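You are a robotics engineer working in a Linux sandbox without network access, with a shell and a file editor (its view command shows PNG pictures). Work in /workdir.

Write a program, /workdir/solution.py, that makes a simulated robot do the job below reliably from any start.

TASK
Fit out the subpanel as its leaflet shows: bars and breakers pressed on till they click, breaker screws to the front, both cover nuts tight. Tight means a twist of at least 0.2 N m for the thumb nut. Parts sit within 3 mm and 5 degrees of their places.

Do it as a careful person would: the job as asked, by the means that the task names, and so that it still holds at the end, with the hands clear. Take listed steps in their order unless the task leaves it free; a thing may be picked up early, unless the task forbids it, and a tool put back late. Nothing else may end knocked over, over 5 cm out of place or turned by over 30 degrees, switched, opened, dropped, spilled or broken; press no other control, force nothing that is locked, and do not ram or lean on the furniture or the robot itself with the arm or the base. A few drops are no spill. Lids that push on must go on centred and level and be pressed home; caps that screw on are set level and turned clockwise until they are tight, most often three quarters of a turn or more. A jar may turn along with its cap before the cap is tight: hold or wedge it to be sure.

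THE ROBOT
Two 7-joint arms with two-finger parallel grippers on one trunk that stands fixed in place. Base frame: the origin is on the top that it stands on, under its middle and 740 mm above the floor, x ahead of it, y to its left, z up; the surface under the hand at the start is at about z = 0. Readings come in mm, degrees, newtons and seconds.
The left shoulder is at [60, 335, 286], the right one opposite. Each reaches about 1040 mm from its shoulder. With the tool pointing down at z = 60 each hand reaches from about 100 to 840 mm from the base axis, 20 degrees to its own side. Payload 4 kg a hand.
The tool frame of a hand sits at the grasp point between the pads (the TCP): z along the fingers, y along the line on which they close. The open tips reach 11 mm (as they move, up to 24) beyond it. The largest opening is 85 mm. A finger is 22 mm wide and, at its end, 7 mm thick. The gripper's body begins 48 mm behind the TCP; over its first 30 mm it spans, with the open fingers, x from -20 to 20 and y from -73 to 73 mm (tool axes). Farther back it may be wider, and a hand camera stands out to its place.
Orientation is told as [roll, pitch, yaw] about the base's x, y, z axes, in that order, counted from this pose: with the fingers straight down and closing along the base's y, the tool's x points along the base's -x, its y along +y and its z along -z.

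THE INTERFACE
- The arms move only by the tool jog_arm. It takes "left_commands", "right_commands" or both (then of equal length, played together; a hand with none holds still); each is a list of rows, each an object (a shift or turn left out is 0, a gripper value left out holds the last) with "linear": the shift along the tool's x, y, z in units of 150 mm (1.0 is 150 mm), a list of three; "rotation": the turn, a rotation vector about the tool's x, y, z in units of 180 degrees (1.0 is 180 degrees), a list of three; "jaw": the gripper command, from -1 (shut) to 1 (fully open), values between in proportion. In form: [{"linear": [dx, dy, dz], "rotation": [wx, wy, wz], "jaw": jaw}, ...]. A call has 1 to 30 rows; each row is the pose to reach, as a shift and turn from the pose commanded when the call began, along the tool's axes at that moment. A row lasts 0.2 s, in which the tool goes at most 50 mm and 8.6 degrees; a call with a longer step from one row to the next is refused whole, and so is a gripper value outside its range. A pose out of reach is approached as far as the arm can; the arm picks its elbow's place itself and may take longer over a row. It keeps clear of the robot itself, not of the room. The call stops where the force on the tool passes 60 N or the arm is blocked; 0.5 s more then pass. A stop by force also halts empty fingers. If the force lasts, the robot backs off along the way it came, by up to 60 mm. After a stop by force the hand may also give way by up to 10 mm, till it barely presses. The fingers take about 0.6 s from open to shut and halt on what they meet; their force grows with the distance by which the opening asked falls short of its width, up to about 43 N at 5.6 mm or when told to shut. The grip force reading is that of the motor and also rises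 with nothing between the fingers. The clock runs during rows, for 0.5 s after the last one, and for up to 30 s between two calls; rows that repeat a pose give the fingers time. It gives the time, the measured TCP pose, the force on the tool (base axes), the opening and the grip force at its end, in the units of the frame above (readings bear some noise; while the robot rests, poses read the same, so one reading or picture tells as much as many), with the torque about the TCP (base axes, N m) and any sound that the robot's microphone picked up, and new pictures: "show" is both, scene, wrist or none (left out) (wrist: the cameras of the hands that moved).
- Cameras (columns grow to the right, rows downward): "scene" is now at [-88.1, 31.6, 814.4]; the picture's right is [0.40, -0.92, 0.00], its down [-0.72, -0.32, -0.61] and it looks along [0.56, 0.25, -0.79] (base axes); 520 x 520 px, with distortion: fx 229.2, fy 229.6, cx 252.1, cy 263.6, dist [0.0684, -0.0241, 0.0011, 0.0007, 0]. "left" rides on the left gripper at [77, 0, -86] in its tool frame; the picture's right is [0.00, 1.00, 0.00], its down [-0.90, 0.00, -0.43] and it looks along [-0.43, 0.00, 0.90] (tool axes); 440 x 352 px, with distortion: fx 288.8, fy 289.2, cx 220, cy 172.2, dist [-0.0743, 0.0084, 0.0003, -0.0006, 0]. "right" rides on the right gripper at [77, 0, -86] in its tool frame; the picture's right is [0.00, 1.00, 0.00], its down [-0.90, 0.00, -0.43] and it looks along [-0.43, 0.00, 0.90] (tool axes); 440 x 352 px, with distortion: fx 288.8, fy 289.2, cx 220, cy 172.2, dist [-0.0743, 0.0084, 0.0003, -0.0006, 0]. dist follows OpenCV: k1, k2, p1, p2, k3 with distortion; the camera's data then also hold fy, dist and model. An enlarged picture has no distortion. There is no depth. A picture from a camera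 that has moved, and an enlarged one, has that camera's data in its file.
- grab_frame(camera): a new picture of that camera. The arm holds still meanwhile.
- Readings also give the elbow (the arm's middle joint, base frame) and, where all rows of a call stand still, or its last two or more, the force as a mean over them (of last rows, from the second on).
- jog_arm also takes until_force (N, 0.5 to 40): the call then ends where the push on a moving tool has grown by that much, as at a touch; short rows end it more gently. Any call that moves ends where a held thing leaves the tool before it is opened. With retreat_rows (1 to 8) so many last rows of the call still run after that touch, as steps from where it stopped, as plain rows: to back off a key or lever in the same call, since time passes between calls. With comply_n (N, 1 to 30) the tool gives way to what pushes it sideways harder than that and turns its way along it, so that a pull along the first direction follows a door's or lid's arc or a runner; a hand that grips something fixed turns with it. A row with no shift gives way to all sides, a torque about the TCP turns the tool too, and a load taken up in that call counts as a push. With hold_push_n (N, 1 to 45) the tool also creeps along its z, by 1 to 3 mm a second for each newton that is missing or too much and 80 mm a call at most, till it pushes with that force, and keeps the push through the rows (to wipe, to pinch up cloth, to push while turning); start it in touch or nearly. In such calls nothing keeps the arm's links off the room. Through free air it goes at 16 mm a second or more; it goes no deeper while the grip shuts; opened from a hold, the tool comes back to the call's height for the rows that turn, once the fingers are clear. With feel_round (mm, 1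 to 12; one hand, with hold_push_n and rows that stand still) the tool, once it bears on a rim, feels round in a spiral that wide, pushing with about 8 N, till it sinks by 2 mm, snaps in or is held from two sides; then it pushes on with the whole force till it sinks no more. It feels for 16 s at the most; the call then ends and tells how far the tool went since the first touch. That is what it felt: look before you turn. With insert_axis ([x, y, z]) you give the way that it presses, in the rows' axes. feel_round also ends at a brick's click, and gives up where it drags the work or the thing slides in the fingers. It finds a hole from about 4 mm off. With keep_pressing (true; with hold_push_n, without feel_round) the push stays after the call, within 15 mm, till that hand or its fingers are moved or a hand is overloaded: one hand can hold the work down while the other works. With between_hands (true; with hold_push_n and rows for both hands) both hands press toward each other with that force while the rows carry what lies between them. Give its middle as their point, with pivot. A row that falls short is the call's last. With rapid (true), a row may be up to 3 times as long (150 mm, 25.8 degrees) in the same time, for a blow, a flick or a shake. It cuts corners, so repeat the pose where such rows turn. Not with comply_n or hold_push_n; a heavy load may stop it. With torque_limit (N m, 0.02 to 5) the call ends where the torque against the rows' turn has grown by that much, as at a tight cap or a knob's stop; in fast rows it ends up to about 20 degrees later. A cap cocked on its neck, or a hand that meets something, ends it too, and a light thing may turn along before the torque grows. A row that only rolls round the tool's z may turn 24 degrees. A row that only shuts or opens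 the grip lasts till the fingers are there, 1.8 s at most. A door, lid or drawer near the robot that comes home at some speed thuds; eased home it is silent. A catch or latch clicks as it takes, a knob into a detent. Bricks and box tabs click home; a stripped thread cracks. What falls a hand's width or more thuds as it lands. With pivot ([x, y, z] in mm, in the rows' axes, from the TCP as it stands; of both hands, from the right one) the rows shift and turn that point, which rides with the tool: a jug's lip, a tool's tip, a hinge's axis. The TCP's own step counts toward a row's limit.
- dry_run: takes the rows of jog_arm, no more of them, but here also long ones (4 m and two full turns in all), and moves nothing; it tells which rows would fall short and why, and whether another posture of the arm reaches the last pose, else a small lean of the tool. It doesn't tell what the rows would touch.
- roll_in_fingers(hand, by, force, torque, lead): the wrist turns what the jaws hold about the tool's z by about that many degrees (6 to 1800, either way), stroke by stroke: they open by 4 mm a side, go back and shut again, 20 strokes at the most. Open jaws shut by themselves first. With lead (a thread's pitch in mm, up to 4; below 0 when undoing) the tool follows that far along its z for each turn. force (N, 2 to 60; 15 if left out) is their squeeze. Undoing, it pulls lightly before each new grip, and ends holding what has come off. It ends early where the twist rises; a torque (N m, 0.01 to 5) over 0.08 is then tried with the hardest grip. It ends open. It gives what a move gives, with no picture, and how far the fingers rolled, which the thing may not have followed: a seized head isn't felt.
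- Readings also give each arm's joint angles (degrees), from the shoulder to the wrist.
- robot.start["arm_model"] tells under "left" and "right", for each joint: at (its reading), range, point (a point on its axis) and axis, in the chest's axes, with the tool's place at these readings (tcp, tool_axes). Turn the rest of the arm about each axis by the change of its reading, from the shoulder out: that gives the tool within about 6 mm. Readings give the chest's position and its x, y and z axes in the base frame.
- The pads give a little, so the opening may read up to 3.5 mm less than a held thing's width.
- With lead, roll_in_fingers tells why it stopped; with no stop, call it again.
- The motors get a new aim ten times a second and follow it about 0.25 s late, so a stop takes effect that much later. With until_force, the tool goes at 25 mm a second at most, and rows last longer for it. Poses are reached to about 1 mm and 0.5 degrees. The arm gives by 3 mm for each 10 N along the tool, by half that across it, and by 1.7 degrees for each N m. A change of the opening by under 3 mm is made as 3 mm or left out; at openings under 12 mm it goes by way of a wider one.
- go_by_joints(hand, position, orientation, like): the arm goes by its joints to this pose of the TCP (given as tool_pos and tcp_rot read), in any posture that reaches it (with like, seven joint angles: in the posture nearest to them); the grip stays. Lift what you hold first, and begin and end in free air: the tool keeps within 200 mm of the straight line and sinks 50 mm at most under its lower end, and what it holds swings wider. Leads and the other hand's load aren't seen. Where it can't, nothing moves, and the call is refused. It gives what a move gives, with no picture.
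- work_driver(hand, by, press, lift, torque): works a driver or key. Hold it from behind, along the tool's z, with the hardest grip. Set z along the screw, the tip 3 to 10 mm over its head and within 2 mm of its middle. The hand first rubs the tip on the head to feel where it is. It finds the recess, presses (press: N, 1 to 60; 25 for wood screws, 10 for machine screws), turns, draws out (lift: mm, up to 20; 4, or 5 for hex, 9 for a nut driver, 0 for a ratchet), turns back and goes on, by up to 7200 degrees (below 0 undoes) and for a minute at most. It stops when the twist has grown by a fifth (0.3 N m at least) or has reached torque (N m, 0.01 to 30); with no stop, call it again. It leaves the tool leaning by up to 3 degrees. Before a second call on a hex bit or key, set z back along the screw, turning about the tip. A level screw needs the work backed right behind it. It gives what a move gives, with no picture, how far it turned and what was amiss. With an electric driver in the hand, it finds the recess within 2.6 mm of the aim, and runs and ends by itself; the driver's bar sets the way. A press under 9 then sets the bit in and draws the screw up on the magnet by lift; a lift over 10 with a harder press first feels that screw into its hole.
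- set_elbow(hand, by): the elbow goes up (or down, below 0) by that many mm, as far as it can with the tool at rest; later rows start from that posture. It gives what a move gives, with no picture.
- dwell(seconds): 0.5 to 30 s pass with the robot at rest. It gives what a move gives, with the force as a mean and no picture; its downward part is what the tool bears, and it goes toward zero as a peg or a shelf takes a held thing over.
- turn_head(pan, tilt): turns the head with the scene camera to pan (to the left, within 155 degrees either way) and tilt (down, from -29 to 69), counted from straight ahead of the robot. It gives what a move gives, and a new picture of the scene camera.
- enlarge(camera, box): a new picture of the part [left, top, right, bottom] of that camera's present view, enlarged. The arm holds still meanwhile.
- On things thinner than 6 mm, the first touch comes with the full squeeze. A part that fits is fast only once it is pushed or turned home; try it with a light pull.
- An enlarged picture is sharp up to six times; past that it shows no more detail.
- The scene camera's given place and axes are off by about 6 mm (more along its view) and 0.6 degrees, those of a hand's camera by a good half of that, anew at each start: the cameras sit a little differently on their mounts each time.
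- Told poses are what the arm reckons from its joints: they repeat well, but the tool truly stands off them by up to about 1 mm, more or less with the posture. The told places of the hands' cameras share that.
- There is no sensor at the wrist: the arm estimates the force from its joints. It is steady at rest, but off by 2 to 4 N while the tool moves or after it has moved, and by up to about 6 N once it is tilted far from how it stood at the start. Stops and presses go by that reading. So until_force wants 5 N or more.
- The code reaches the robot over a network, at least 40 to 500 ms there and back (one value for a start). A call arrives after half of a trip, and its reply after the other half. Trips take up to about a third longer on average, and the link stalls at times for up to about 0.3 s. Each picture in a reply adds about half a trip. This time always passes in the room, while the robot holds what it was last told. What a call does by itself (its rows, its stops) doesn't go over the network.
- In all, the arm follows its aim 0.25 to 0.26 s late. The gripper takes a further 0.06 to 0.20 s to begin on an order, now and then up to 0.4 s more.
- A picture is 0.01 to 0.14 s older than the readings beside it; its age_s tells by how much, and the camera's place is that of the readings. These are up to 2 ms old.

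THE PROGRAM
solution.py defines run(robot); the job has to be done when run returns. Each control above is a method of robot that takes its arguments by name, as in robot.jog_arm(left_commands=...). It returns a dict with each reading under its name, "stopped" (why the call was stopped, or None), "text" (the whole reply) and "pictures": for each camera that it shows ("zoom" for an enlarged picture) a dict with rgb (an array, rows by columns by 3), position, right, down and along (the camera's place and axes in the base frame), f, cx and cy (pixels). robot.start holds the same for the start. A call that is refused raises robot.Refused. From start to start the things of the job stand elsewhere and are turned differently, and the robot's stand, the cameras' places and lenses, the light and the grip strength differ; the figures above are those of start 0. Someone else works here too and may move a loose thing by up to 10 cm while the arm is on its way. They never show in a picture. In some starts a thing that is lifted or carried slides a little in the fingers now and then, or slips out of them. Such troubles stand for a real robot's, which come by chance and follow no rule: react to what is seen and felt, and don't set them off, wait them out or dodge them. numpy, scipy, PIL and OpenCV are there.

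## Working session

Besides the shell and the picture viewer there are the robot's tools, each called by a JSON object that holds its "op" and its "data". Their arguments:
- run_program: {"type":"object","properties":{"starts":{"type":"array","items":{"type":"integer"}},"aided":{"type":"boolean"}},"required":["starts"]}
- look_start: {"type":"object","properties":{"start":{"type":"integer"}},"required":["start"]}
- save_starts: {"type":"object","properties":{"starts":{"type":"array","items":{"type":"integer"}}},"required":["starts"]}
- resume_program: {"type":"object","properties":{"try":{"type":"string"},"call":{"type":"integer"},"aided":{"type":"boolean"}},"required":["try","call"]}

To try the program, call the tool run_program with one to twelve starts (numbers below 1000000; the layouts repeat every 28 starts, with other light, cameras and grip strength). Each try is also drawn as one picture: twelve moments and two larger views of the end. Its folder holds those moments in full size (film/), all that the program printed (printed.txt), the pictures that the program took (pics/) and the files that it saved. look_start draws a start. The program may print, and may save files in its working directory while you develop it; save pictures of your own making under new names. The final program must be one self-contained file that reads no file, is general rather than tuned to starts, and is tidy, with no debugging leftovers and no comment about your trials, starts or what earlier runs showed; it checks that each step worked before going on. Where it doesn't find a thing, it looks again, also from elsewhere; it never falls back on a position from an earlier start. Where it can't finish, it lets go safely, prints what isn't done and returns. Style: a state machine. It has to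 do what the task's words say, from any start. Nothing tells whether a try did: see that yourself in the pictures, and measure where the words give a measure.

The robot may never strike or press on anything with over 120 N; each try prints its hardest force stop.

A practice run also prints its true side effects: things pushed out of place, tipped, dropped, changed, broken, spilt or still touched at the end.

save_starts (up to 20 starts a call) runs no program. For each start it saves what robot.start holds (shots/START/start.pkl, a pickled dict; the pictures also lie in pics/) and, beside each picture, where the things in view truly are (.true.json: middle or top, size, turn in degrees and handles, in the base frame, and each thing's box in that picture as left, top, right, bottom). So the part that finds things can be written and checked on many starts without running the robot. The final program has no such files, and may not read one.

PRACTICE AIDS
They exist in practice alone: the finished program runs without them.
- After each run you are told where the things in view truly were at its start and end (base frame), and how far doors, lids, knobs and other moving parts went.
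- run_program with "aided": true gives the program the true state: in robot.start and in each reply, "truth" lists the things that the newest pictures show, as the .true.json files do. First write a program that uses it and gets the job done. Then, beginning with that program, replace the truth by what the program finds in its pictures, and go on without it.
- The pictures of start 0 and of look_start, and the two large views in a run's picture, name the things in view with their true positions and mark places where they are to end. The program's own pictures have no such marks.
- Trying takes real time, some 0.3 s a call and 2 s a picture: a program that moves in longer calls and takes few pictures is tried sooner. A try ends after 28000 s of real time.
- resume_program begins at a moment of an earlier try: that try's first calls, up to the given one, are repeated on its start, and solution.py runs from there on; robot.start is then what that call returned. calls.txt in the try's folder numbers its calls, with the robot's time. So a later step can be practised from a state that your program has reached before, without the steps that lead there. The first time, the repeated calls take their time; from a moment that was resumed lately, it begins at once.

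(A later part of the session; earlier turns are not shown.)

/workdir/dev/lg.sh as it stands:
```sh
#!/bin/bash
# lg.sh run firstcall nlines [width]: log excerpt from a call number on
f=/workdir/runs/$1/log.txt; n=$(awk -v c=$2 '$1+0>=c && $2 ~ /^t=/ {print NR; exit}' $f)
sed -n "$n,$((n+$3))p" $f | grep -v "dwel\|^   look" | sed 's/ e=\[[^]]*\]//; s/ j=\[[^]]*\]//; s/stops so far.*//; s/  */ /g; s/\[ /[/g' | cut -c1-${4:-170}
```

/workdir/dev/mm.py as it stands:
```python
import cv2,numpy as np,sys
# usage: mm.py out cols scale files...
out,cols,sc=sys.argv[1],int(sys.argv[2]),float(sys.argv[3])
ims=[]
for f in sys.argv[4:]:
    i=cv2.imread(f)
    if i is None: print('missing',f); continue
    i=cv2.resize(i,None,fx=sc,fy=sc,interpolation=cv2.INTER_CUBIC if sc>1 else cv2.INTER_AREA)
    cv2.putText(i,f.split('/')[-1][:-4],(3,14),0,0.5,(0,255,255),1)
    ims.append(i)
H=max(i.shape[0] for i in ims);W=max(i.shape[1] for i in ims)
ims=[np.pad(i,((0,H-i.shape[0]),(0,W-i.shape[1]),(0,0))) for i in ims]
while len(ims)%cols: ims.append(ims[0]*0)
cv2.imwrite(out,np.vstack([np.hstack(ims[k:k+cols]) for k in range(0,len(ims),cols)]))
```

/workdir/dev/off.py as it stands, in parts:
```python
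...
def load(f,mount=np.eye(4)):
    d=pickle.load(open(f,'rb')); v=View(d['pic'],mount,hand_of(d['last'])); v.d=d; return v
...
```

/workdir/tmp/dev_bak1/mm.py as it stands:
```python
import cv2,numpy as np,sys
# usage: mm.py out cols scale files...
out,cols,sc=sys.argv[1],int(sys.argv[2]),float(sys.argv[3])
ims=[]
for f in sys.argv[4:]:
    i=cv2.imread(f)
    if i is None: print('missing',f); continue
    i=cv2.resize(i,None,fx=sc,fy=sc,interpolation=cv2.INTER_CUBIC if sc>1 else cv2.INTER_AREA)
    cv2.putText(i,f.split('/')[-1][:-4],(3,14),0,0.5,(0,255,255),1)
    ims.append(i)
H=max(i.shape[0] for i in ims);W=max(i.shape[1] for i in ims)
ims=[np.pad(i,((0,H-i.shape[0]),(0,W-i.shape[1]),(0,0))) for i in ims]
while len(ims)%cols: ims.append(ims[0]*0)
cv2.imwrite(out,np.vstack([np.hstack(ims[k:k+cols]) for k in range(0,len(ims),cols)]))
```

{"op": "run_program", "data": {"starts": [18,19,2,6]}}

```text
start 18: the program ran to its end; ended at 2852 s after 1127 calls; force stops 0; side effects: none; picture: runs/029_start18/film.png
truly, at the start (base frame, mm): cable grommet middle [673.0, 434.0, 14.0], turned -148.0 degrees; cable grommet middle [671.0, 349.0, 14.0], turned -151.0 degrees; cable grommet middle [508.0, 423.0, 14.0], turned -148.0 degrees; subpanel cover middle [213.0, 236.0, 12.0], turned -91.0 degrees; neutral bar middle [390.0, 323.0, 12.0], turned -159.0 degrees; ground bar middle [576.0, 337.0, 12.0], turned -176.0 degrees; main breaker middle [790.0, 142.0, 34.0], turned 168.0 degrees; red double breaker middle [831.0, 376.0, 34.0], turned -177.0 degrees; yellow breaker middle [887.0, 250.0, 34.0], turned 172.0 degrees; yellow breaker middle [735.0, 313.0, 34.0], turned 173.0 degrees; white breaker middle [962.0, 144.0, 34.0],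 turned 154.0 degrees; blue breaker middle [798.0, 243.0, 34.0], turned 176.0 degrees; white breaker middle [922.0, 397.0, 34.0], turned 170.0 degrees; yellow breaker middle [863.0, 130.0, 34.0], turned 170.0 degrees; blue breaker middle [988.0, 239.0, 34.0], turned -163.0 degrees; blue breaker middle [910.0, 154.0, 34.0], turned -179.0 degrees
truly, at the end (base frame, mm): cable grommet middle [550.0, 304.0, 42.0], turned 180.0 degrees; cable grommet middle [660.0, 304.0, 42.0], turned 180.0 degrees; cable grommet middle [440.0, 303.0, 42.0], turned -180.0 degrees; subpanel cover middle [551.0, 215.0, 68.0], turned -180.0 degrees; neutral bar middle [615.0, 268.0, 34.0], turned 180.0 degrees; ground bar middle [485.0, 268.0, 34.0], turned 180.0 degrees; main breaker middle [664.0, 193.0, 48.0], turned 180.0 degrees; red double breaker middle [626.0, 193.0, 48.0], turned -180.0 degrees; yellow breaker middle [579.0, 193.0, 48.0], turned 180.0 degrees; yellow breaker middle [502.0, 193.0, 48.0], turned -180.0 degrees; white breaker middle [522.0, 193.0, 48.0], turned 180.0 degrees; blue breaker middle [541.0, 193.0, 48.0], turned 180.0 degrees; white breaker middle [560.0, 193.0, 48.0], turned 180.0 degrees; blue breaker middle [464.0, 193.0, 48.0], turned 180.0 degrees; blue breaker middle [483.0, 193.0, 48.0], turned -180.0 degrees; yellow breaker middle [445.0, 193.0, 48.0], turned -180.0 degrees
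[drop grommet tilt 30 call 51 view 12] Trouble in carry: forced
[drop grommet tilt -22 call 131 view 29] Trouble in carry: forced
[drop neutral bar tilt 32 call 201 view 44] Trouble in carry: forced
[step 4 call 211 view 47] Trouble in grasp: the neutral bar has moved
[drop ground bar tilt 15 call 268 view 58] Trouble in carry: forced
[drop red tilt -1 call 340 view 72] Trouble in carry: forced
[drop yellow tilt 0 call 401 view 83] Trouble in carry: forced
[drop white tilt 0 call 436 view 90] Trouble in carry: forced
[drop white tilt 0 call 496 view 101] Trouble in carry: forced
[drop yellow tilt -12 call 550 view 111] Trouble in carry: forced
[drop blue tilt -21 call 584 view 118] Trouble in carry: forced
[drop blue tilt -8 call 642 view 128] Trouble in carry: forced
[step 15 call 686 view 137] Trouble in carry: stopped in row 6 (left hand): the held thing left the tool; the commanded pose is now the measured one
[drop blank tilt -17 call 779 view 154] Trouble in carry: forced
[drop nut tilt 10 call 871 view 171] Trouble in carry: forced
[step 20 call 931 view 180] Trouble in verify: the nut isn't in its seat
[step 20 call 931 view 180] Trouble in choose: no nut was found that can be grasped
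[step 20 call 1030 view 212] Trouble in choose: no nut was found that can be grasped
[step 20 call 1127 view 244] Trouble in choose: no nut was found that can be grasped
Not done: nut
robot time 2851 real 2473 cpu 327 views 244 calls 1127

start 19: the program crashed; ended at 3085 s after 1071 calls; force stops 0; side effects: subpanel nut0 is still touched; subpanel nut1 is still touched; picture: runs/029_start19/film.png
truly, at the start (base frame, mm): cable grommet middle [688.0, 431.0, 14.0], turned 171.0 degrees; cable grommet middle [633.0, 314.0, 14.0], turned 173.0 degrees; cable grommet middle [603.0, 406.0, 14.0], turned 174.0 degrees; subpanel cover middle [236.0, 253.0, 12.0], turned -87.0 degrees; neutral bar middle [435.0, 343.0, 12.0], turned -155.0 degrees; ground bar middle [593.0, 364.0, 12.0], turned 179.0 degrees; main breaker middle [783.0, 144.0, 34.0], turned 172.0 degrees; red double breaker middle [856.0, 408.0, 34.0], turned 177.0 degrees; yellow breaker middle [912.0, 262.0, 34.0], turned 173.0 degrees; yellow breaker middle [772.0, 366.0, 34.0], turned 168.0 degrees; white breaker middle [1014.0, 242.0, 34.0], turned 165.0 degrees; blue breaker middle [800.0, 241.0, 34.0], turned -165.0 degrees; white breaker middle [917.0, 395.0, 34.0], turned 155.0 degrees; yellow breaker middle [850.0, 155.0, 34.0], turned -168.0 degrees; blue breaker middle [976.0, 143.0, 34.0], turned 152.0 degrees; blue breaker middle [898.0, 157.0, 34.0], turned -175.0 degrees
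truly, at the end (base frame, mm): cable grommet middle [550.0, 303.0, 42.0], turned 180.0 degrees; cable grommet middle [441.0, 303.0, 42.0], turned 180.0 degrees; cable grommet middle [660.0, 304.0, 42.0], turned 180.0 degrees; subpanel cover middle [549.0, 215.0, 68.0], turned 180.0 degrees; neutral bar middle [615.0, 268.0, 34.0], turned 180.0 degrees; ground bar middle [485.0, 268.0, 34.0], turned -180.0 degrees; main breaker middle [664.0, 193.0, 48.0], turned 180.0 degrees; red double breaker middle [626.0, 193.0, 48.0], turned 180.0 degrees; yellow breaker middle [502.0, 193.0, 48.0], turned 180.0 degrees; yellow breaker middle [598.0, 193.0, 48.0], turned -180.0 degrees; white breaker middle [522.0, 193.0, 48.0], turned 180.0 degrees; blue breaker middle [541.0, 193.0, 48.0], turned 180.0 degrees; white breaker middle [560.0, 193.0, 48.0], turned -180.0 degrees; yellow breaker middle [579.0, 193.0, 48.0], turned -180.0 degrees; blue breaker middle [464.0, 193.0, 48.0], turned 180.0 degrees; blue breaker middle [483.0, 193.0, 48.0], turned -180.0 degrees
[drop grommet tilt 0 call 92 view 22] Trouble in carry: forced
[drop neutral bar tilt -21 call 140 view 32] Trouble in carry: forced
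[drop ground bar tilt -20 call 187 view 40] Trouble in carry: forced
[drop yellow tilt 2 call 267 view 55] Trouble in carry: forced
[drop yellow tilt 0 call 304 view 62] Trouble in carry: forced
[drop white tilt -5 call 344 view 69] Trouble in carry: forced
[drop white tilt 0 call 434 view 86] Trouble in carry: forced
[drop yellow tilt -8 call 487 view 96] Trouble in carry: forced
[drop blue tilt 0 call 558 view 109] Trouble in carry: forced
[drop blue tilt 0 call 616 view 119] Trouble in carry: forced
[drop nut tilt 13 call 754 view 145] Trouble in carry: forced
[step 19 call 823 view 154] Trouble in verify: the nut isn't in its seat
[step 19 call 885 view 162] Trouble in align: the nut sits badly in the fingers
[step 19 call 933 view 167] Trouble in align: the nut sits badly in the fingers
[step 19 call 978 view 172] Trouble in align: the nut sits badly in the fingers
[step 19 call 1027 view 177] Trouble in align: the nut sits badly in the fingers
robot time 3085 real 3301 cpu 154 views 182 calls 1071
watchdog

start 2: the program ran to its end; ended at 1629 s after 876 calls; force stops 0; side effects: none; picture: runs/029_start2/film.png
truly, at the start (base frame, mm): cable grommet middle [774.0, 348.0, 14.0], turned -150.0 degrees; cable grommet middle [621.0, 425.0, 14.0], turned -175.0 degrees; cable grommet middle [551.0, 409.0, 14.0], turned -153.0 degrees; subpanel cover middle [251.0, 256.0, 12.0], turned -84.0 degrees; neutral bar middle [488.0, 328.0, 12.0], turned 164.0 degrees; ground bar middle [616.0, 351.0, 12.0], turned 173.0 degrees; main breaker middle [737.0, 108.0, 34.0], turned -178.0 degrees; red double breaker middle [837.0, 378.0, 34.0], turned -166.0 degrees; yellow breaker middle [920.0, 250.0, 34.0], turned 175.0 degrees; yellow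 breaker middle [729.0, 379.0, 34.0], turned -178.0 degrees; white breaker middle [1021.0, 228.0, 34.0], turned -165.0 degrees; blue breaker middle [764.0, 266.0, 34.0], turned -170.0 degrees; white breaker middle [918.0, 353.0, 34.0], turned 171.0 degrees; yellow breaker middle [822.0, 163.0, 34.0], turned 172.0 degrees; blue breaker middle [1011.0, 135.0, 34.0], turned -150.0 degrees; blue breaker middle [953.0, 125.0, 34.0], turned -179.0 degrees
truly, at the end (base frame, mm): cable grommet middle [550.0, 303.0, 42.0], turned 180.0 degrees; cable grommet middle [440.0, 303.0, 42.0], turned 0.0 degrees; cable grommet middle [660.0, 304.0, 42.0], turned 180.0 degrees; subpanel cover middle [251.0, 256.0, 12.0], turned -84.0 degrees; neutral bar middle [615.0, 268.0, 34.0], turned -180.0 degrees; ground bar middle [485.0, 268.0, 34.0], turned 180.0 degrees; main breaker middle [664.0, 193.0, 48.0], turned -180.0 degrees; red double breaker middle [626.0, 193.0, 48.0], turned 180.0 degrees; yellow breaker middle [502.0, 193.0, 48.0], turned -180.0 degrees; yellow breaker middle [598.0, 193.0, 48.0], turned 180.0 degrees; white breaker middle [522.0, 193.0, 48.0], turned 180.0 degrees; blue breaker middle [541.0, 193.0, 48.0], turned 180.0 degrees; white breaker middle [560.0, 193.0, 48.0], turned 179.0 degrees; yellow breaker middle [579.0, 193.0, 48.0], turned 180.0 degrees; blue breaker middle [464.0, 193.0, 48.0], turned 180.0 degrees; blue breaker middle [483.0, 193.0, 48.0], turned 180.0 degrees
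[drop grommet tilt 18 call 81 view 20] Trouble in carry: forced
[drop neutral bar tilt -33 call 175 view 40] Trouble in carry: forced
[drop ground bar tilt 11 call 225 view 50] Trouble in carry: forced
[drop main tilt 0 call 270 view 59] Trouble in carry: forced
[drop yellow tilt -18 call 338 view 72] Trouble in carry: forced
[drop blue tilt 3 call 421 view 87] Trouble in carry: forced
[drop white tilt 2 call 508 view 103] Trouble in carry: forced
[drop yellow tilt 0 call 544 view 110] Trouble in carry: forced
[drop blue tilt 2 call 584 view 117] Trouble in carry: forced
[drop yellow tilt -19 call 680 view 136] Trouble in carry: forced
[drop blank tilt -20 call 737 view 146] Trouble in carry: forced
[step 17 call 790 view 163] Trouble in choose: no blank was found that can be grasped
[step 17 call 853 view 184] Trouble in choose: no blank was found that can be grasped
[step 17 call 870 view 189] Trouble in grasp: the blank has moved
Not done: blank, cover, nut, nut
robot time 1629 real 1564 cpu 361 views 191 calls 876

start 6: the program ran to its end; ended at 1935 s after 881 calls; force stops 0; side effects: none; picture: runs/029_start6/film.png
truly, at the start (base frame, mm): cable grommet middle [686.0, 392.0, 14.0], turned 174.0 degrees; cable grommet middle [612.0, 408.0, 14.0], turned -166.0 degrees; cable grommet middle [482.0, 421.0, 14.0], turned -158.0 degrees; subpanel cover middle [244.0, 269.0, 12.0], turned -92.0 degrees; neutral bar middle [428.0, 364.0, 12.0], turned 179.0 degrees; ground bar middle [594.0, 355.0, 12.0], turned -177.0 degrees; main breaker middle [735.0, 255.0, 34.0], turned 179.0 degrees; red double breaker middle [845.0, 362.0, 34.0], turned -168.0 degrees; yellow breaker middle [892.0, 252.0, 34.0], turned -169.0 degrees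; yellow breaker middle [760.0, 371.0, 34.0], turned 177.0 degrees; white breaker middle [1004.0, 167.0, 34.0], turned -161.0 degrees; blue breaker middle [802.0, 215.0, 34.0], turned -178.0 degrees; white breaker middle [903.0, 373.0, 34.0], turned 174.0 degrees; yellow breaker middle [870.0, 148.0, 34.0], turned -176.0 degrees; blue breaker middle [1006.0, 268.0, 34.0], turned -162.0 degrees; blue breaker middle [951.0, 182.0, 34.0], turned 179.0 degrees
truly, at the end (base frame, mm): cable grommet middle [550.0, 303.0, 42.0], turned 180.0 degrees; cable grommet middle [660.0, 303.0, 42.0], turned 180.0 degrees; cable grommet middle [440.0, 303.0, 42.0], turned 180.0 degrees; subpanel cover middle [551.0, 215.0, 68.0], turned -180.0 degrees; neutral bar middle [615.0, 268.0, 34.0], turned 180.0 degrees; ground bar middle [485.0, 268.0, 34.0], turned 180.0 degrees; main breaker middle [664.0, 193.0, 48.0], turned -180.0 degrees; red double breaker middle [626.0, 193.0, 48.0], turned 180.0 degrees; yellow breaker middle [502.0, 193.0, 48.0], turned 180.0 degrees; yellow breaker middle [598.0, 193.0, 48.0], turned 180.0 degrees; white breaker middle [522.0, 193.0, 48.0], turned 180.0 degrees; blue breaker middle [541.0, 193.0, 48.0], turned 180.0 degrees; white breaker middle [560.0, 193.0, 48.0], turned -180.0 degrees; yellow breaker middle [579.0, 193.0, 48.0], turned 180.0 degrees; blue breaker middle [464.0, 193.0, 48.0], turned 180.0 degrees; blue breaker middle [483.0, 193.0, 48.0], turned 180.0 degrees
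[drop grommet tilt 17 call 52 view 12] Trouble in carry: forced
[drop ground bar tilt -27 call 168 view 37] Trouble in carry: forced
[drop main tilt 1 call 209 view 45] Trouble in carry: forced
[drop white tilt 0 call 306 view 64] Trouble in carry: forced
[drop blue tilt 0 call 340 view 71] Trouble in carry: forced
[drop white tilt -5 call 394 view 81] Trouble in carry: forced
[step 12 call 418 view 87] Trouble in grasp: the white has moved
[drop yellow tilt 6 call 468 view 96] Trouble in carry: forced
[drop blue tilt -21 call 523 view 106] Trouble in carry: forced
[drop yellow tilt 0 call 619 view 123] Trouble in carry: forced
[drop blank tilt -15 call 690 view 136] Trouble in carry: forced
[drop cover tilt 0 call 729 view 144] Trouble in carry: forced
[drop nut tilt -2 call 767 view 152] Trouble in carry: forced
[drop nut tilt -2 call 848 view 168] Trouble in carry: forced
The subpanel is fitted out.
robot time 1935 real 1787 cpu 174 views 174 calls 881
```

```bash
cd /workdir; dev/lg.sh 029_start18 868 110 200 | grep -v "^ [0-9]* t=.*jog.*[0-9] $" | head -70
```

```text
FORCED DROP nut tilt 10
recover [nut #20] t=1955 effort=5
search [nut #20] t=1957 effort=5
 take_in v172_search 1.0s fallen=True new ['nut [512. 388. -0.] 0 up1.0 s0.83'] gone [] missing {}
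choose [nut #20] t=1962 effort=5
 plan fit nut [512.2 388.1 -0. ] yaw 0 w 26/40 spin 0 lean [0. -0.] to [402.4 261.3]
inspect [nut #20] t=1962 effort=6
 confirm nut [512.2 388.1] -> nut score 0.62 sight 1.00 moved [0.4 -0. 0. ][-0. 0. -0.] True 
 take_in v173_inspect 0.4s fallen=True new [] gone [] missing {}
choose [nut #20] t=1966 effort=6
 plan fit nut [512.6 388.1 -0. ] yaw 0 w 26/40 spin 0 lean [-0. 0.] to [402.4 261.3]
grasp [nut #20] t=1966 effort=7
 measure nut score 0.55 sight 1.00 moved [0. 0.6 -0. ][0. 0. 0.2]
carry [nut #20] t=1976 effort=7
 held nut change [0. -0.7 -2.8][0. 0. -0.] supports [0.52, 0.52, 0.52, 0.11]
align [nut #20] t=1981 effort=7
 held nut change [0. -0. -1.4][0. 0. 0.] supports [0.39, 0.39, 0.08, 0.16]
insert [nut #20] t=1988 effort=7
 start [0.4 -0.3 13.7][-0.2 -0.2 -0.1]
 end [0.3 -0.9 0.5][-0.3 -0.4 -0.1]
tighten [nut #20] t=1992 effort=7
 897 t=2060 roll p=[402. 260.6 94.4] s=120 l=[-1. -0.] F=[0.3 -0.8 1.1] w=24.4 g=0.1 fingers rolled: 960.0 | strokes: 6
 898 t=2129 roll p=[401.9 260.7 94.2] s=120 l=[-1. 0.] F=[0.6 -0.8 -0.2] w=24.4 g=0.1 fingers rolled: 900.0 | strokes: 6
 899 t=2198 roll p=[401.7 260.8 94.4] s=119 l=[-0. 0.] F=[1.1 -0.7 0. ] w=24.4 g=0.1 fingers rolled: 900.0 | strokes: 6
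 900 t=2269 roll p=[402.5 260.1 94.1] s=119 l=[-0. 0.] F=[1.4 -0.6 0.9] w=24.4 g=0.0 fingers rolled: 900.0 | strokes: 6
 901 t=2339 roll p=[402.8 260.6 94.4] s=119 l=[-0. 1.] F=[1.2 0.5 0. ] w=24.4 g=0.2 fingers rolled: 900.0 | strokes: 6
verify [nut #20] t=2341 effort=7
 measure nut score 0.77 sight 1.00 moved [-0.1 -0.8 -3.6][0.9 -0.2 -0. ]
 measure nut score 0.77 sight 1.00 moved [-0.2 -0.6 -7.9][0.6 -0.3 -0. ]
tighten [nut #20] t=2344 effort=7
 906 t=2347 jog_16T p=[401.7 261. 111. ] s=90 l=[-0. 0.] F=[1.2 -0.8 0.8] w=37.6 g=0.0 left hand out of reach, approached as far as the arm can: row 4 (row 4: joint 6, 7 at its end (1 is at the should
 910 t=2353 roll p=[395.3 260.9 107.4] s=88 l=[0. -0.] F=[0.9 -0.1 -0.1] w=0.0 g=33.1 the jaws are shut, and hold nothing fingers rolled: 0.0 | strokes: 0
verify [nut #20] t=2355 effort=7
 measure nut score 0.71 sight 1.00 moved [0.7 -0.5 -2.7][0.5 0.5 0. ]
 measure nut score 0.66 sight 1.00 moved [0.6 -0.1 -7.2][0.2 0.6 0. ]
tighten [nut #20] t=2358 effort=7
 915 t=2360 jog_13T p=[395.1 260.4 117.1] s=88 l=[0. -0.] F=[2.3 -0.5 -0.7] w=37.6 g=0.0 left hand out of reach, approached as far as the arm can: row 1 (row 1: joint 6, 7 at its end (1 is at the shou
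 917 t=2362 jog_2T p=[392.2 260.4 115.6] s=87 l=[0. -0.] F=[1.7 -1.9 0. ] w=37.6 g=0.0 left hand out of reach, approached as far as the arm can: row 1 (row 1: joint 6, 7 at its end (1 is at the should
 919 t=2366 roll p=[390.3 261. 114.6] s=87 l=[0. -1.] F=[1.3 -1. -0.8] w=0.0 g=33.2 the jaws are shut, and hold nothing fingers rolled: 0.0 | strokes: 0
verify [nut #20] t=2368 effort=7
 measure nut score 0.70 sight 1.00 moved [0.7 -0.3 -2.2][0.6 0.7 0. ]
 measure nut score 0.70 sight 1.00 moved [0.7 0. -6.7][0.4 0.7 0. ]
tighten [nut #20] t=2371 effort=7
 924 t=2373 jog_12T p=[389.6 260.8 117.6] s=86 l=[0. -1.] F=[1.2 -1.3 -0.5] w=38.1 g=0.0 left hand out of reach, approached as far as the arm can: row 1 (row 1: joint 6, 7 at its end (1 is at the shou
 925 t=2374 jog_2T p=[388.6 260.2 117.5] s=86 l=[0. -1.] F=[1.2 -1.3 0. ] w=38.1 g=0.1 left hand out of reach, approached as far as the arm can: row 1 (row 1: joint 6, 7 at its end (1 is at the should
 926 t=2375 jog_2T p=[387.3 259.9 116.5] s=86 l=[0. -1.] F=[0.7 -1.6 0.5] w=38.1 g=0.1 left hand out of reach, approached as far as the arm can: row 1 (row 1: joint 6, 7 at its end (1 is at the should
 927 t=2376 jog_2T p=[385.9 260.5 116.4] s=86 l=[0. -1.] F=[1.4 -1.5 -0.1] w=38.1 g=0.1 left hand out of reach, approached as far as the arm can: row 1 (row 1: joint 6, 7 at its end (1 is at the shoul
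 928 t=2379 roll p=[385.9 260.5 116.4] s=86 l=[0. -1.] F=[1.3 -1.5 -0.1] w=0.0 g=32.3 the jaws are shut, and hold nothing fingers rolled: 0.0 | strokes: 0
verify [nut #20] t=2381 effort=7
 measure nut score 0.71 sight 1.00 moved [0.4 -0.7 -2.1][0.7 0.6 0. ]
 measure nut score 0.70 sight 1.00 moved [0.4 -0.4 -5.9][0.3 0.2 0. ]
 TROUBLE the nut isn't in its seat
recover [nut #20] t=2382 effort=10
search [nut #20] t=2382 effort=10
choose [nut #20] t=2382 effort=10
 TROUBLE no nut was found that can be grasped
recover [nut #20] t=2382 effort=26
search [nut #20] t=2382 effort=26
 932 t=2385 jog_22 p=[384. 259. 177.7] s=86 l=[0. -1.] F=[0.9 -0.2 -1.4] w=85.1 g=0.0 left hand out of reach, approached as far as the arm can: row 2 (row 2: joint 6, 7 at its end (1 is at the shoulde
 933 t=2395 go_b p=[780.4 335.5 370.1] s=0 l=[-0. -45.] F=[0.8 0.7 -0.6] w=85.1 g=0.0 
```

```bash
cd /workdir; dev/lg.sh 029_start19 752 150 200 | grep -v "^ [0-9]* t=.*jog.*[0-9] $" | head -60; cd runs; python ../dev/mm.py ../tmp/o.png 4 0.55 029_start18/v173*.jpg 029_start18/v174*.jpg 029_start18/v176*.jpg 029_start18/v177*.jpg 029_start19/v147*.jpg 029_start19/v148*.jpg 029_start19/v150*.jpg 029_start19/v151*.jpg 029_start19/v154*.jpg 029_start19/v156*.jpg 029_start19/v157*.jpg 029_start19/v162*.jpg
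```

```text
FORCED DROP nut tilt 13
recover [nut #19] t=1310 effort=5
search [nut #19] t=1311 effort=5
 take_in v146_search 1.5s fallen=True new ['nut [488. 431. -0.] -3 up1.0 s0.83'] gone [] missing {}
choose [nut #19] t=1314 effort=5
 plan fit nut [488.3 430.7 -0. ] yaw -3 w 26/40 spin 27 lean [0. 0.] to [697.1 259.5]
inspect [nut #19] t=1314 effort=6
 confirm nut [488.3 430.7] -> nut score 0.65 sight 1.00 moved [0. 0.6 0. ][-0. -0. -0.] True 
 take_in v147_inspect 1.1s fallen=True new [] gone [] missing {}
choose [nut #19] t=1318 effort=6
 plan fit nut [488.4 431.3 -0. ] yaw -3 w 26/40 spin 27 lean [-0. 0.] to [697.1 259.5]
grasp [nut #19] t=1318 effort=7
 measure nut score 0.54 sight 1.00 moved [0.1 0.2 0. ][0. 0. 0.]
carry [nut #19] t=1327 effort=7
 held nut change [-0.3 0.5 -2.2][-0. -0. 0.] supports [0.58, 0.58, 0.3, 0.21]
align [nut #19] t=1333 effort=7
 held nut change [-0.1 0.1 -2.6][-0.1 0.1 0. ] supports [0.36, 0.41, 0.39, 0.18]
insert [nut #19] t=1337 effort=7
 start [0.1 -0.2 13.1][0.1 0.2 -0.1]
 end [-0.1 -0.3 -0.6][0.1 0.3 -0.1]
tighten [nut #19] t=1340 effort=7
 781 t=1406 roll p=[697.7 259.6 94.2] s=179 l=[-0. -0.] F=[-1.3 -0.3 -0.7] w=24.3 g=0.1 fingers rolled: 900.0 | strokes: 6
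 782 t=1476 roll p=[697.6 259.6 94. ] s=179 l=[-1. -0.] F=[-0.5 0.1 0.2] w=24.3 g=0.0 fingers rolled: 900.0 | strokes: 6
 783 t=1547 roll p=[697.2 259.2 95.2] s=179 l=[-1. -1.] F=[-0.7 -0.3 -0.8] w=24.3 g=0.0 fingers rolled: 900.0 | strokes: 6
 784 t=1608 roll p=[697.4 259.6 95.6] s=178 l=[-1. -0.] F=[-0.8 -0.9 -0.6] w=24.3 g=0.1 fingers rolled: 720.0 | strokes: 5
 785 t=1610 roll p=[698.7 260.3 99.5] s=178 l=[-1. -1.] F=[-1. 0.2 -1. ] w=0.0 g=35.1 the grip shut on nothing fingers rolled: 0.0 | strokes: 0
verify [nut #19] t=1611 effort=7
 measure nut score 0.65 sight 1.00 moved [0.5 -1.3 -3.8][0.8 0.4 -0. ]
 measure nut score 0.68 sight 1.00 moved [0.3 -1.4 -6.6][1. 0.1 -0. ]
tighten [nut #19] t=1614 effort=7
 794 t=1684 roll p=[697.6 259.4 93.2] s=180 l=[-0. -0.] F=[-0.7 -0.5 -0.3] w=24.3 g=0.0 fingers rolled: 900.0 | strokes: 6
 795 t=1754 roll p=[697.1 259.6 93.7] s=180 l=[-1. -0.] F=[-1.2 -0.1 -0.8] w=24.3 g=0.1 fingers rolled: 900.0 | strokes: 6
 796 t=1829 roll p=[697.7 260.4 95.1] s=179 l=[-1. 1.] F=[0.1 -0.4 -0.3] w=24.3 g=0.0 fingers rolled: 900.0 | strokes: 6
 797 t=1901 roll p=[697.4 260.5 95.7] s=179 l=[-1. 0.] F=[0.1 0.2 -0.3] w=24.3 g=0.0 fingers rolled: 720.0 | strokes: 5
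 798 t=1903 roll p=[696.9 261.2 98. ] s=179 l=[-1. 0.] F=[0.5 0.1 1. ] w=0.0 g=35.9 the jaws are shut, and hold nothing fingers rolled: 0.0 | strokes: 0
verify [nut #19] t=1905 effort=7
 measure nut score 0.73 sight 1.00 moved [0.8 -0.5 -3.7][0.5 0.5 -0. ]
 measure nut score 0.71 sight 1.00 moved [0.5 -0.7 -7.7][0.5 0.1 -0. ]
tighten [nut #19] t=1908 effort=7
 805 t=1975 roll p=[696.4 259.8 92.8] s=180 l=[0. -1.] F=[-1.4 -0.2 0.6] w=24.3 g=0.0 fingers rolled: 900.0 | strokes: 6
 806 t=2045 roll p=[697.4 259.8 93.6] s=179 l=[-0. -0.] F=[-0.8 -0.6 0.6] w=24.3 g=0.0 fingers rolled: 900.0 | strokes: 6
 807 t=2115 roll p=[697. 260.1 93.8] s=179 l=[-1. -0.] F=[0.9 -0.8 -0.7] w=24.3 g=0.1 fingers rolled: 900.0 | strokes: 6
 808 t=2185 roll p=[697.4 260.8 94.6] s=178 l=[-1. -1.] F=[-0.4 -0.8 -0.6] w=24.3 g=0.0 fingers rolled: 900.0 | strokes: 6
 809 t=2228 roll p=[698.1 263.3 98.1] s=-2 l=[-0. -1.] F=[0.9 0.3 1. ] w=0.0 g=39.2 the grip shut on nothing fingers rolled: 360.0 | strokes: 3
verify [nut #19] t=2229 effort=7
 measure nut score 0.75 sight 0.93 moved [-0.1 -0.3 -6. ][-0.1 -0.3 0. ]
 measure nut score 0.69 sight 1.00 moved [0.7 0.3 -9.5][-0.2 0.2 -0. ]
tighten [nut #19] t=2232 effort=7
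 815 t=2296 roll p=[697.1 259.2 93.3] s=179 l=[0. -0.] F=[-1.1 -0.2 1.1] w=24.3 g=0.0 fingers rolled: 900.0 | strokes: 6
 816 t=2366 roll p=[696.7 258.8 94. ] s=179 l=[-0. -1.] F=[-1. -0.1 0.2] w=24.3 g=0.0 fingers rolled: 900.0 | strokes: 6
 817 t=2436 roll p=[697.7 259.2 93.6] s=179 l=[-1. -0.] F=[-0.5 -1.5 1.4] w=24.3 g=0.1 fingers rolled: 900.0 | strokes: 6
 818 t=2506 roll p=[696.3 259.1 93.7] s=178 l=[-1. -0.] F=[-0.4 0.2 0. ] w=24.3 g=0.1 fingers rolled: 900.0 | strokes: 6
 819 t=2576 roll p=[698.1 259.6 94.4] s=178 l=[-1. 0.] F=[0.3 -0.5 -0.3] w=24.3 g=0.0 fingers rolled: 900.0 | strokes: 6
verify [nut #19] t=2578 effort=7
 measure nut score 0.70 sight 1.00 moved [0.5 -1.1 -3.5][0.7 0.5 -0. ]
 measure nut score 0.72 sight 1.00 moved [0.7 -1.1 -8.5][0.7 0.5 -0. ]
 TROUBLE the nut isn't in its seat
recover [nut #19] t=2580 effort=10
search [nut #19] t=2580 effort=10
choose [nut #19] t=2580 effort=10
```

View /workdir/tmp/o.png

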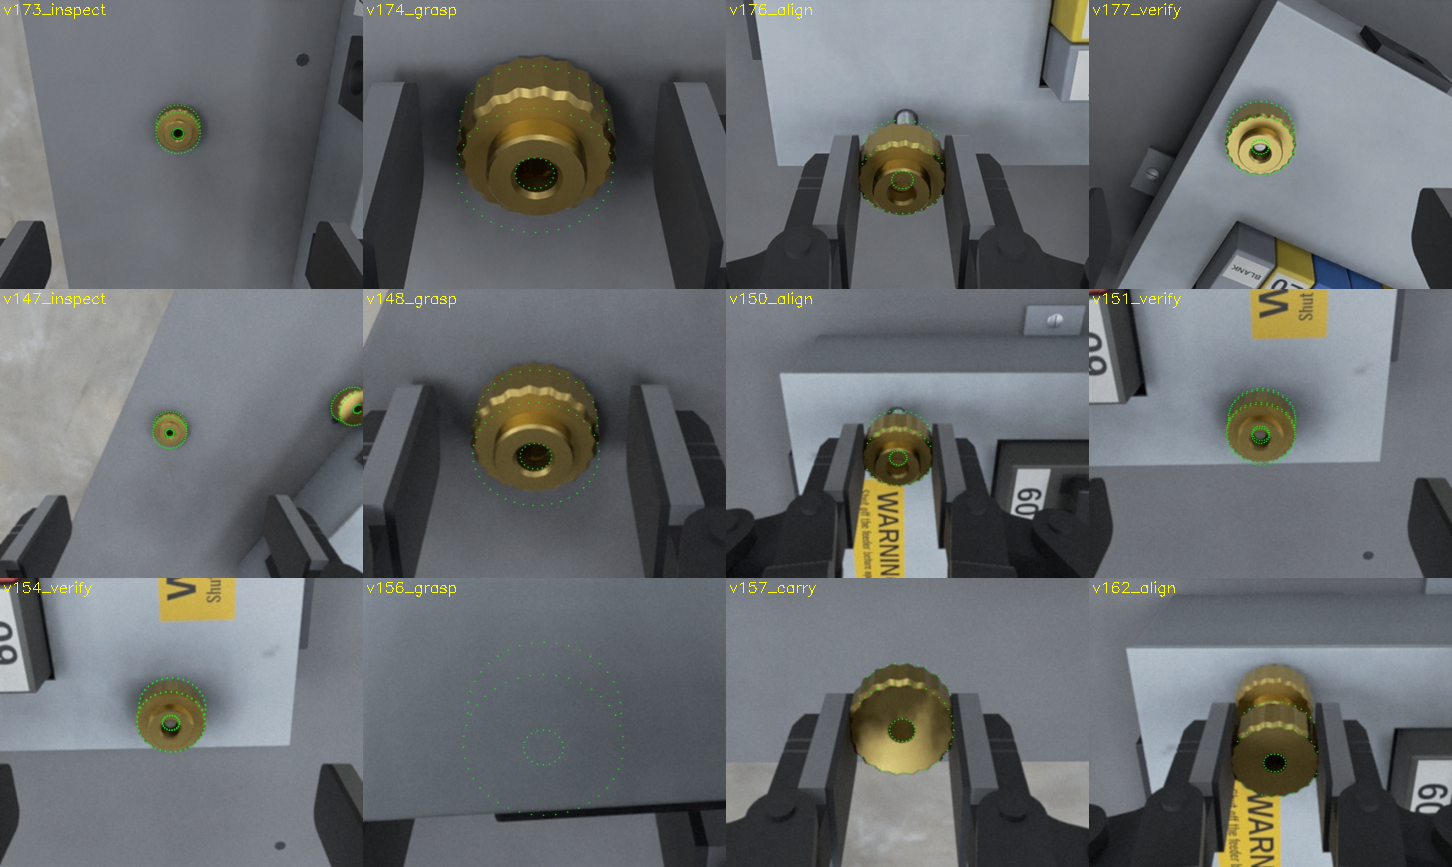

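```bash
cd /workdir; dev/lg.sh 029_start2 735 330 230 | grep -v "^ [0-9]* t=.*jog.*[0-9] $" | grep -v "new \[\] gone \[\]" | head -60; grep -n "^   90[1-6] t" runs/029_start18/log.txt | grep -o "s=.*j=[^]]*" | sed 's/e=.*j=/j=/'; python - <<'EOF'
import pickle
d=pickle.load(open('/workdir/shots/0/start.pkl','rb'))
print([ (j['range']) for j in d['arm_model']['left']['joints']] if 'joints' in d['arm_model']['left'] else d['arm_model']['left'])
EOF
```

```text
FORCED DROP blank tilt -20
recover [blank #17] t=1255 effort=5
search [blank #17] t=1256 effort=5
 767 t=1328 go_b p=[779.9 334.6 370.1] s=0 l=[0. -45.] F=[2.4 -2.7 0. ] w=85.1 g=0.1 
 take_in v162_search 4.0s fallen=True new ['blank [514. 91. 7.] -94 up0.2 s0.57'] gone [] missing {}
choose [blank #17] t=1376 effort=5
 plan set down blank [513.7 91.4 7.3] yaw -94 w 75/83 spin -91 lean [-12.6 0.9] to [566.6 107.7]
inspect [blank #17] t=1376 effort=6
 confirm blank [513.7 91.4] -> blank score 0.19 sight 1.00 moved [1.9 -1.3 7.3][0.1 0.6 0.1] False REMOVED
 take_in v163_inspect 4.6s fallen=True new ['blank [420. 81. 30.] -15 up-0.1 s0.59'] gone ['blank [514. 91. 7.] -94 up0.2 s0.19'] missing {}
choose [blank #17] t=1386 effort=6
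 TROUBLE no blank was found that can be grasped
recover [blank #17] t=1386 effort=22
search [blank #17] t=1386 effort=22
choose [blank #17] t=1550 effort=22
 TROUBLE no blank was found that can be grasped
recover [blank #17] t=1550 effort=38
search [blank #17] t=1550 effort=38
 855 t=1558 go_b p=[780.4 335.1 369.2] s=0 l=[0. -45.] F=[2.8 -2. 0.8] w=85.1 g=0.0 
 take_in v187_search 4.6s fallen=True new ['blank [513. 90. 5.] -89 up0.2 s0.56'] gone [] missing {}
choose [blank #17] t=1577 effort=38
 plan set down blank [513.3 90. 5.4] yaw -89 w 75/83 spin 90 lean [3.6 -0.1] to [830. 294.1]
inspect [blank #17] t=1577 effort=39
 confirm blank [513.3 90. ] -> blank score 0.49 sight 1.00 moved [-4.2 -3. -1. ][-3.3 -1.9 -174.6] True 
choose [blank #17] t=1586 effort=39
 plan set down blank [511.5 89.7 4.7] yaw 85 w 75/83 spin 89 lean [4.2 0.8] to [830. 294.1]
grasp [blank #17] t=1586 effort=40
 measure blank score 0.31 sight 0.99 moved [2. 1.1 -2.9][-1.7 0.4 0. ]
 TROUBLE the blank has moved
recover [blank #17] t=1600 effort=43
search [blank #17] t=1602 effort=43
choose [blank #17] t=1602 effort=43
 plan set down blank [511.5 89.7 4.7] yaw 85 w 75/83 spin -90 lean [-25.8 1. ] to [566.6 107.7]
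inspect [blank #17] t=1602 effort=44
 confirm blank [511.5 89.7] -> blank score 0.47 sight 1.00 moved [11.8 0.6 8.4][-15.3 -2.3 167.4] False REMOVED
 take_in v190_inspect 4.6s fallen=True new ['blank [418. 84. 9.] 90 up-0.0 s0.61'] gone ['blank [511. 90. 5.] 85 up0.2 s0.25'] missing {}
choose [blank #17] t=1609 effort=44
 plan set down blank [417.6 83.6 9.1] yaw 90 w 75/83 spin 90 lean [-4.9 0. ] to [569.7 382.1]
inspect [blank #17] t=1609 effort=45
 confirm blank [417.6 83.6] -> white score 0.50 sight 1.00 moved [-13.9 5.6 -15.1][-0.2 6. 0.3] False 
 take_in v191_inspect 6.8s fallen=True new ['blank [347. 100. 21.] -53 up0.5 s0.65'] gone ['blank [418. 84. 9.] 90 up-0.0 s0.46'] missing {}
choose [blank #17] t=1620 effort=45
 plan set down blank [417.6 83.6 9.1] yaw 90 w 75/83 spin 90 lean [-4.9 0. ] to [569.7 382.1]
finish [blank #17] t=1620 effort=46
s=119 l=[-0.  1.] j=[-33, 47, -69, 120, 55, 56, 175
s=119 l=[-0.  1.] j=[-33, 47, -69, 120, 55, 56, 175
s=119 l=[-0.  1.] j=[-36, 48, -75, 118, 54, 61, 175
s=119 l=[-0.  1.] j=[-36, 48, -75, 118, 54, 61, 175
s=90 l=[-0.  0.] j=[-27, 93, -120, 119, 77, 118, 175
{'at': [1.84, 13.05, 22.11, 85.81, -4.93, 82.19, -159.53], 'range': [[-175.0, 175.0], [-126.0, 126.0], [-175.0, 175.0], [2.0, 145.0], [-175.0, 175.0], [-117.0, 117.0], [-175.0, 175.0]], 'point': [[60.0, 330.0, -128.3], [60.2, 335.4, 0.0], [107.9, 340.2, 205.0], [157.5, 332.7, 409.4], [353.1, 398.8, 380.2], [451.5, 435.3, 365.7], [451.3, 435.0, 198.2]], 'axis': [[0.0, 0.0, -1.0], [0.0321, 0.9995, 0.0], [0.2257, -0.0072, 0.9742], [-0.3368, 0.9378, 0.085], [0.9282, 0.3458, -0.1374], [-0.3491, 0.9371, -0.0001], [-0.0014, -0.0006, -1.0]], 'slides': [False, False, False, False, False, False, False], 'tcp': [451.1, 434.9, 56.2], 'tool_axes': [[-1.0, 0.0007, 0.0014], [0.0007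, 1.0, -0.0006], [-0.0014, -0.0006, -1.0]]}
```

```bash
cd /workdir; dev/lg.sh 029_start2 724 22 200 | cut -c1-150; cd runs; python ../dev/mm.py ../tmp/o.png 3 0.7 029_start2/v146*.jpg 029_start2/v147*.jpg 029_start2/v148*.jpg 029_start2/v149*.jpg 029_start2/v162*.jpg 029_start2/v163*.jpg
```

```text
 724 t=1237 jog_2 p=[441.6 192.5 79.2] s=-1 l=[-0. -1.] F=[2.9 -0.5 -1.7] w=52.9 g=0.2 
 725 t=1238 jog_3 p=[442.2 192.6 117.8] s=-1 l=[-0. -1.] F=[3.1 -0.3 -0.9] w=53.3 g=0.0 
choose [blank #17] t=1238 effort=0
 plan fit blank [840.4 266.7 0.1] yaw 24 w 44/58 spin 24 lean [8. -18.3] to [426.9 192. ]
inspect [blank #17] t=1238 effort=1
 726 t=1242 jog_13 p=[830.6 263. 118.9] s=24 l=[8. -18.] F=[3.5 -1.5 -2.6] w=84.7 g=0.1 
 confirm blank [840.4 266.7] -> blank score 0.87 sight 1.00 moved [0.3 -0.2 -0.1][0. -0.1 -0.7] True 
 take_in v145_inspect 0.1s fallen=True new [] gone [] missing {}
choose [blank #17] t=1242 effort=1
 plan fit blank [840.7 266.7 -0. ] yaw 23 w 44/58 spin 23 lean [7.9 -18.5] to [426.9 192. ]
grasp [blank #17] t=1242 effort=2
 728 t=1243 jog_2 p=[831.6 263.3 118.9] s=23 l=[8. -18.] F=[3.5 -0.4 -1.2] w=58.1 g=0.0 
 729 t=1244 jog_2T p=[830.5 262.7 120. ] s=23 l=[8. -18.] F=[2.9 -0.2 0.1] w=58.1 g=0.0 
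 730 t=1247 jog_12T p=[831. 262.4 67.3] s=23 l=[8. -18.] F=[2.8 -1.1 -0.1] w=58.1 g=0.1 
 measure blank score 0.89 sight 0.88 moved [0. 0.3 -0.2][-0.1 0. 0.1]
 732 t=1249 jog_2 p=[831.1 262.4 67.6] s=23 l=[8. -18.] F=[2.7 -1.1 0. ] w=44.0 g=47.3 
 733 t=1250 jog_3 p=[830.8 262.3 69.7] s=23 l=[8. -18.] F=[2.4 -0.9 -0.9] w=44.0 g=47.9 
 734 t=1252 jog_4 p=[830.8 262.5 105. ] s=23 l=[8. -18.] F=[2.6 0.7 -0.4] w=44.0 g=47.7 
 735 t=1253 jog_4 p=[830.5 262.5 104.3] s=23 l=[16. -37.] F=[4.1 -1.7 1.5] w=44.0 g=48.1 
 736 t=1254 jog_2 p=[830.4 262.4 104.4] s=23 l=[16. -37.] F=[4.1 -1.7 1.7] w=55.5 g=0.1 
 737 t=1255 jog_2 p=[830.4 262.4 104.3] s=23 l=[16. -37.] F=[4. -1.8 1.8] w=55.5 g=0.1 
```

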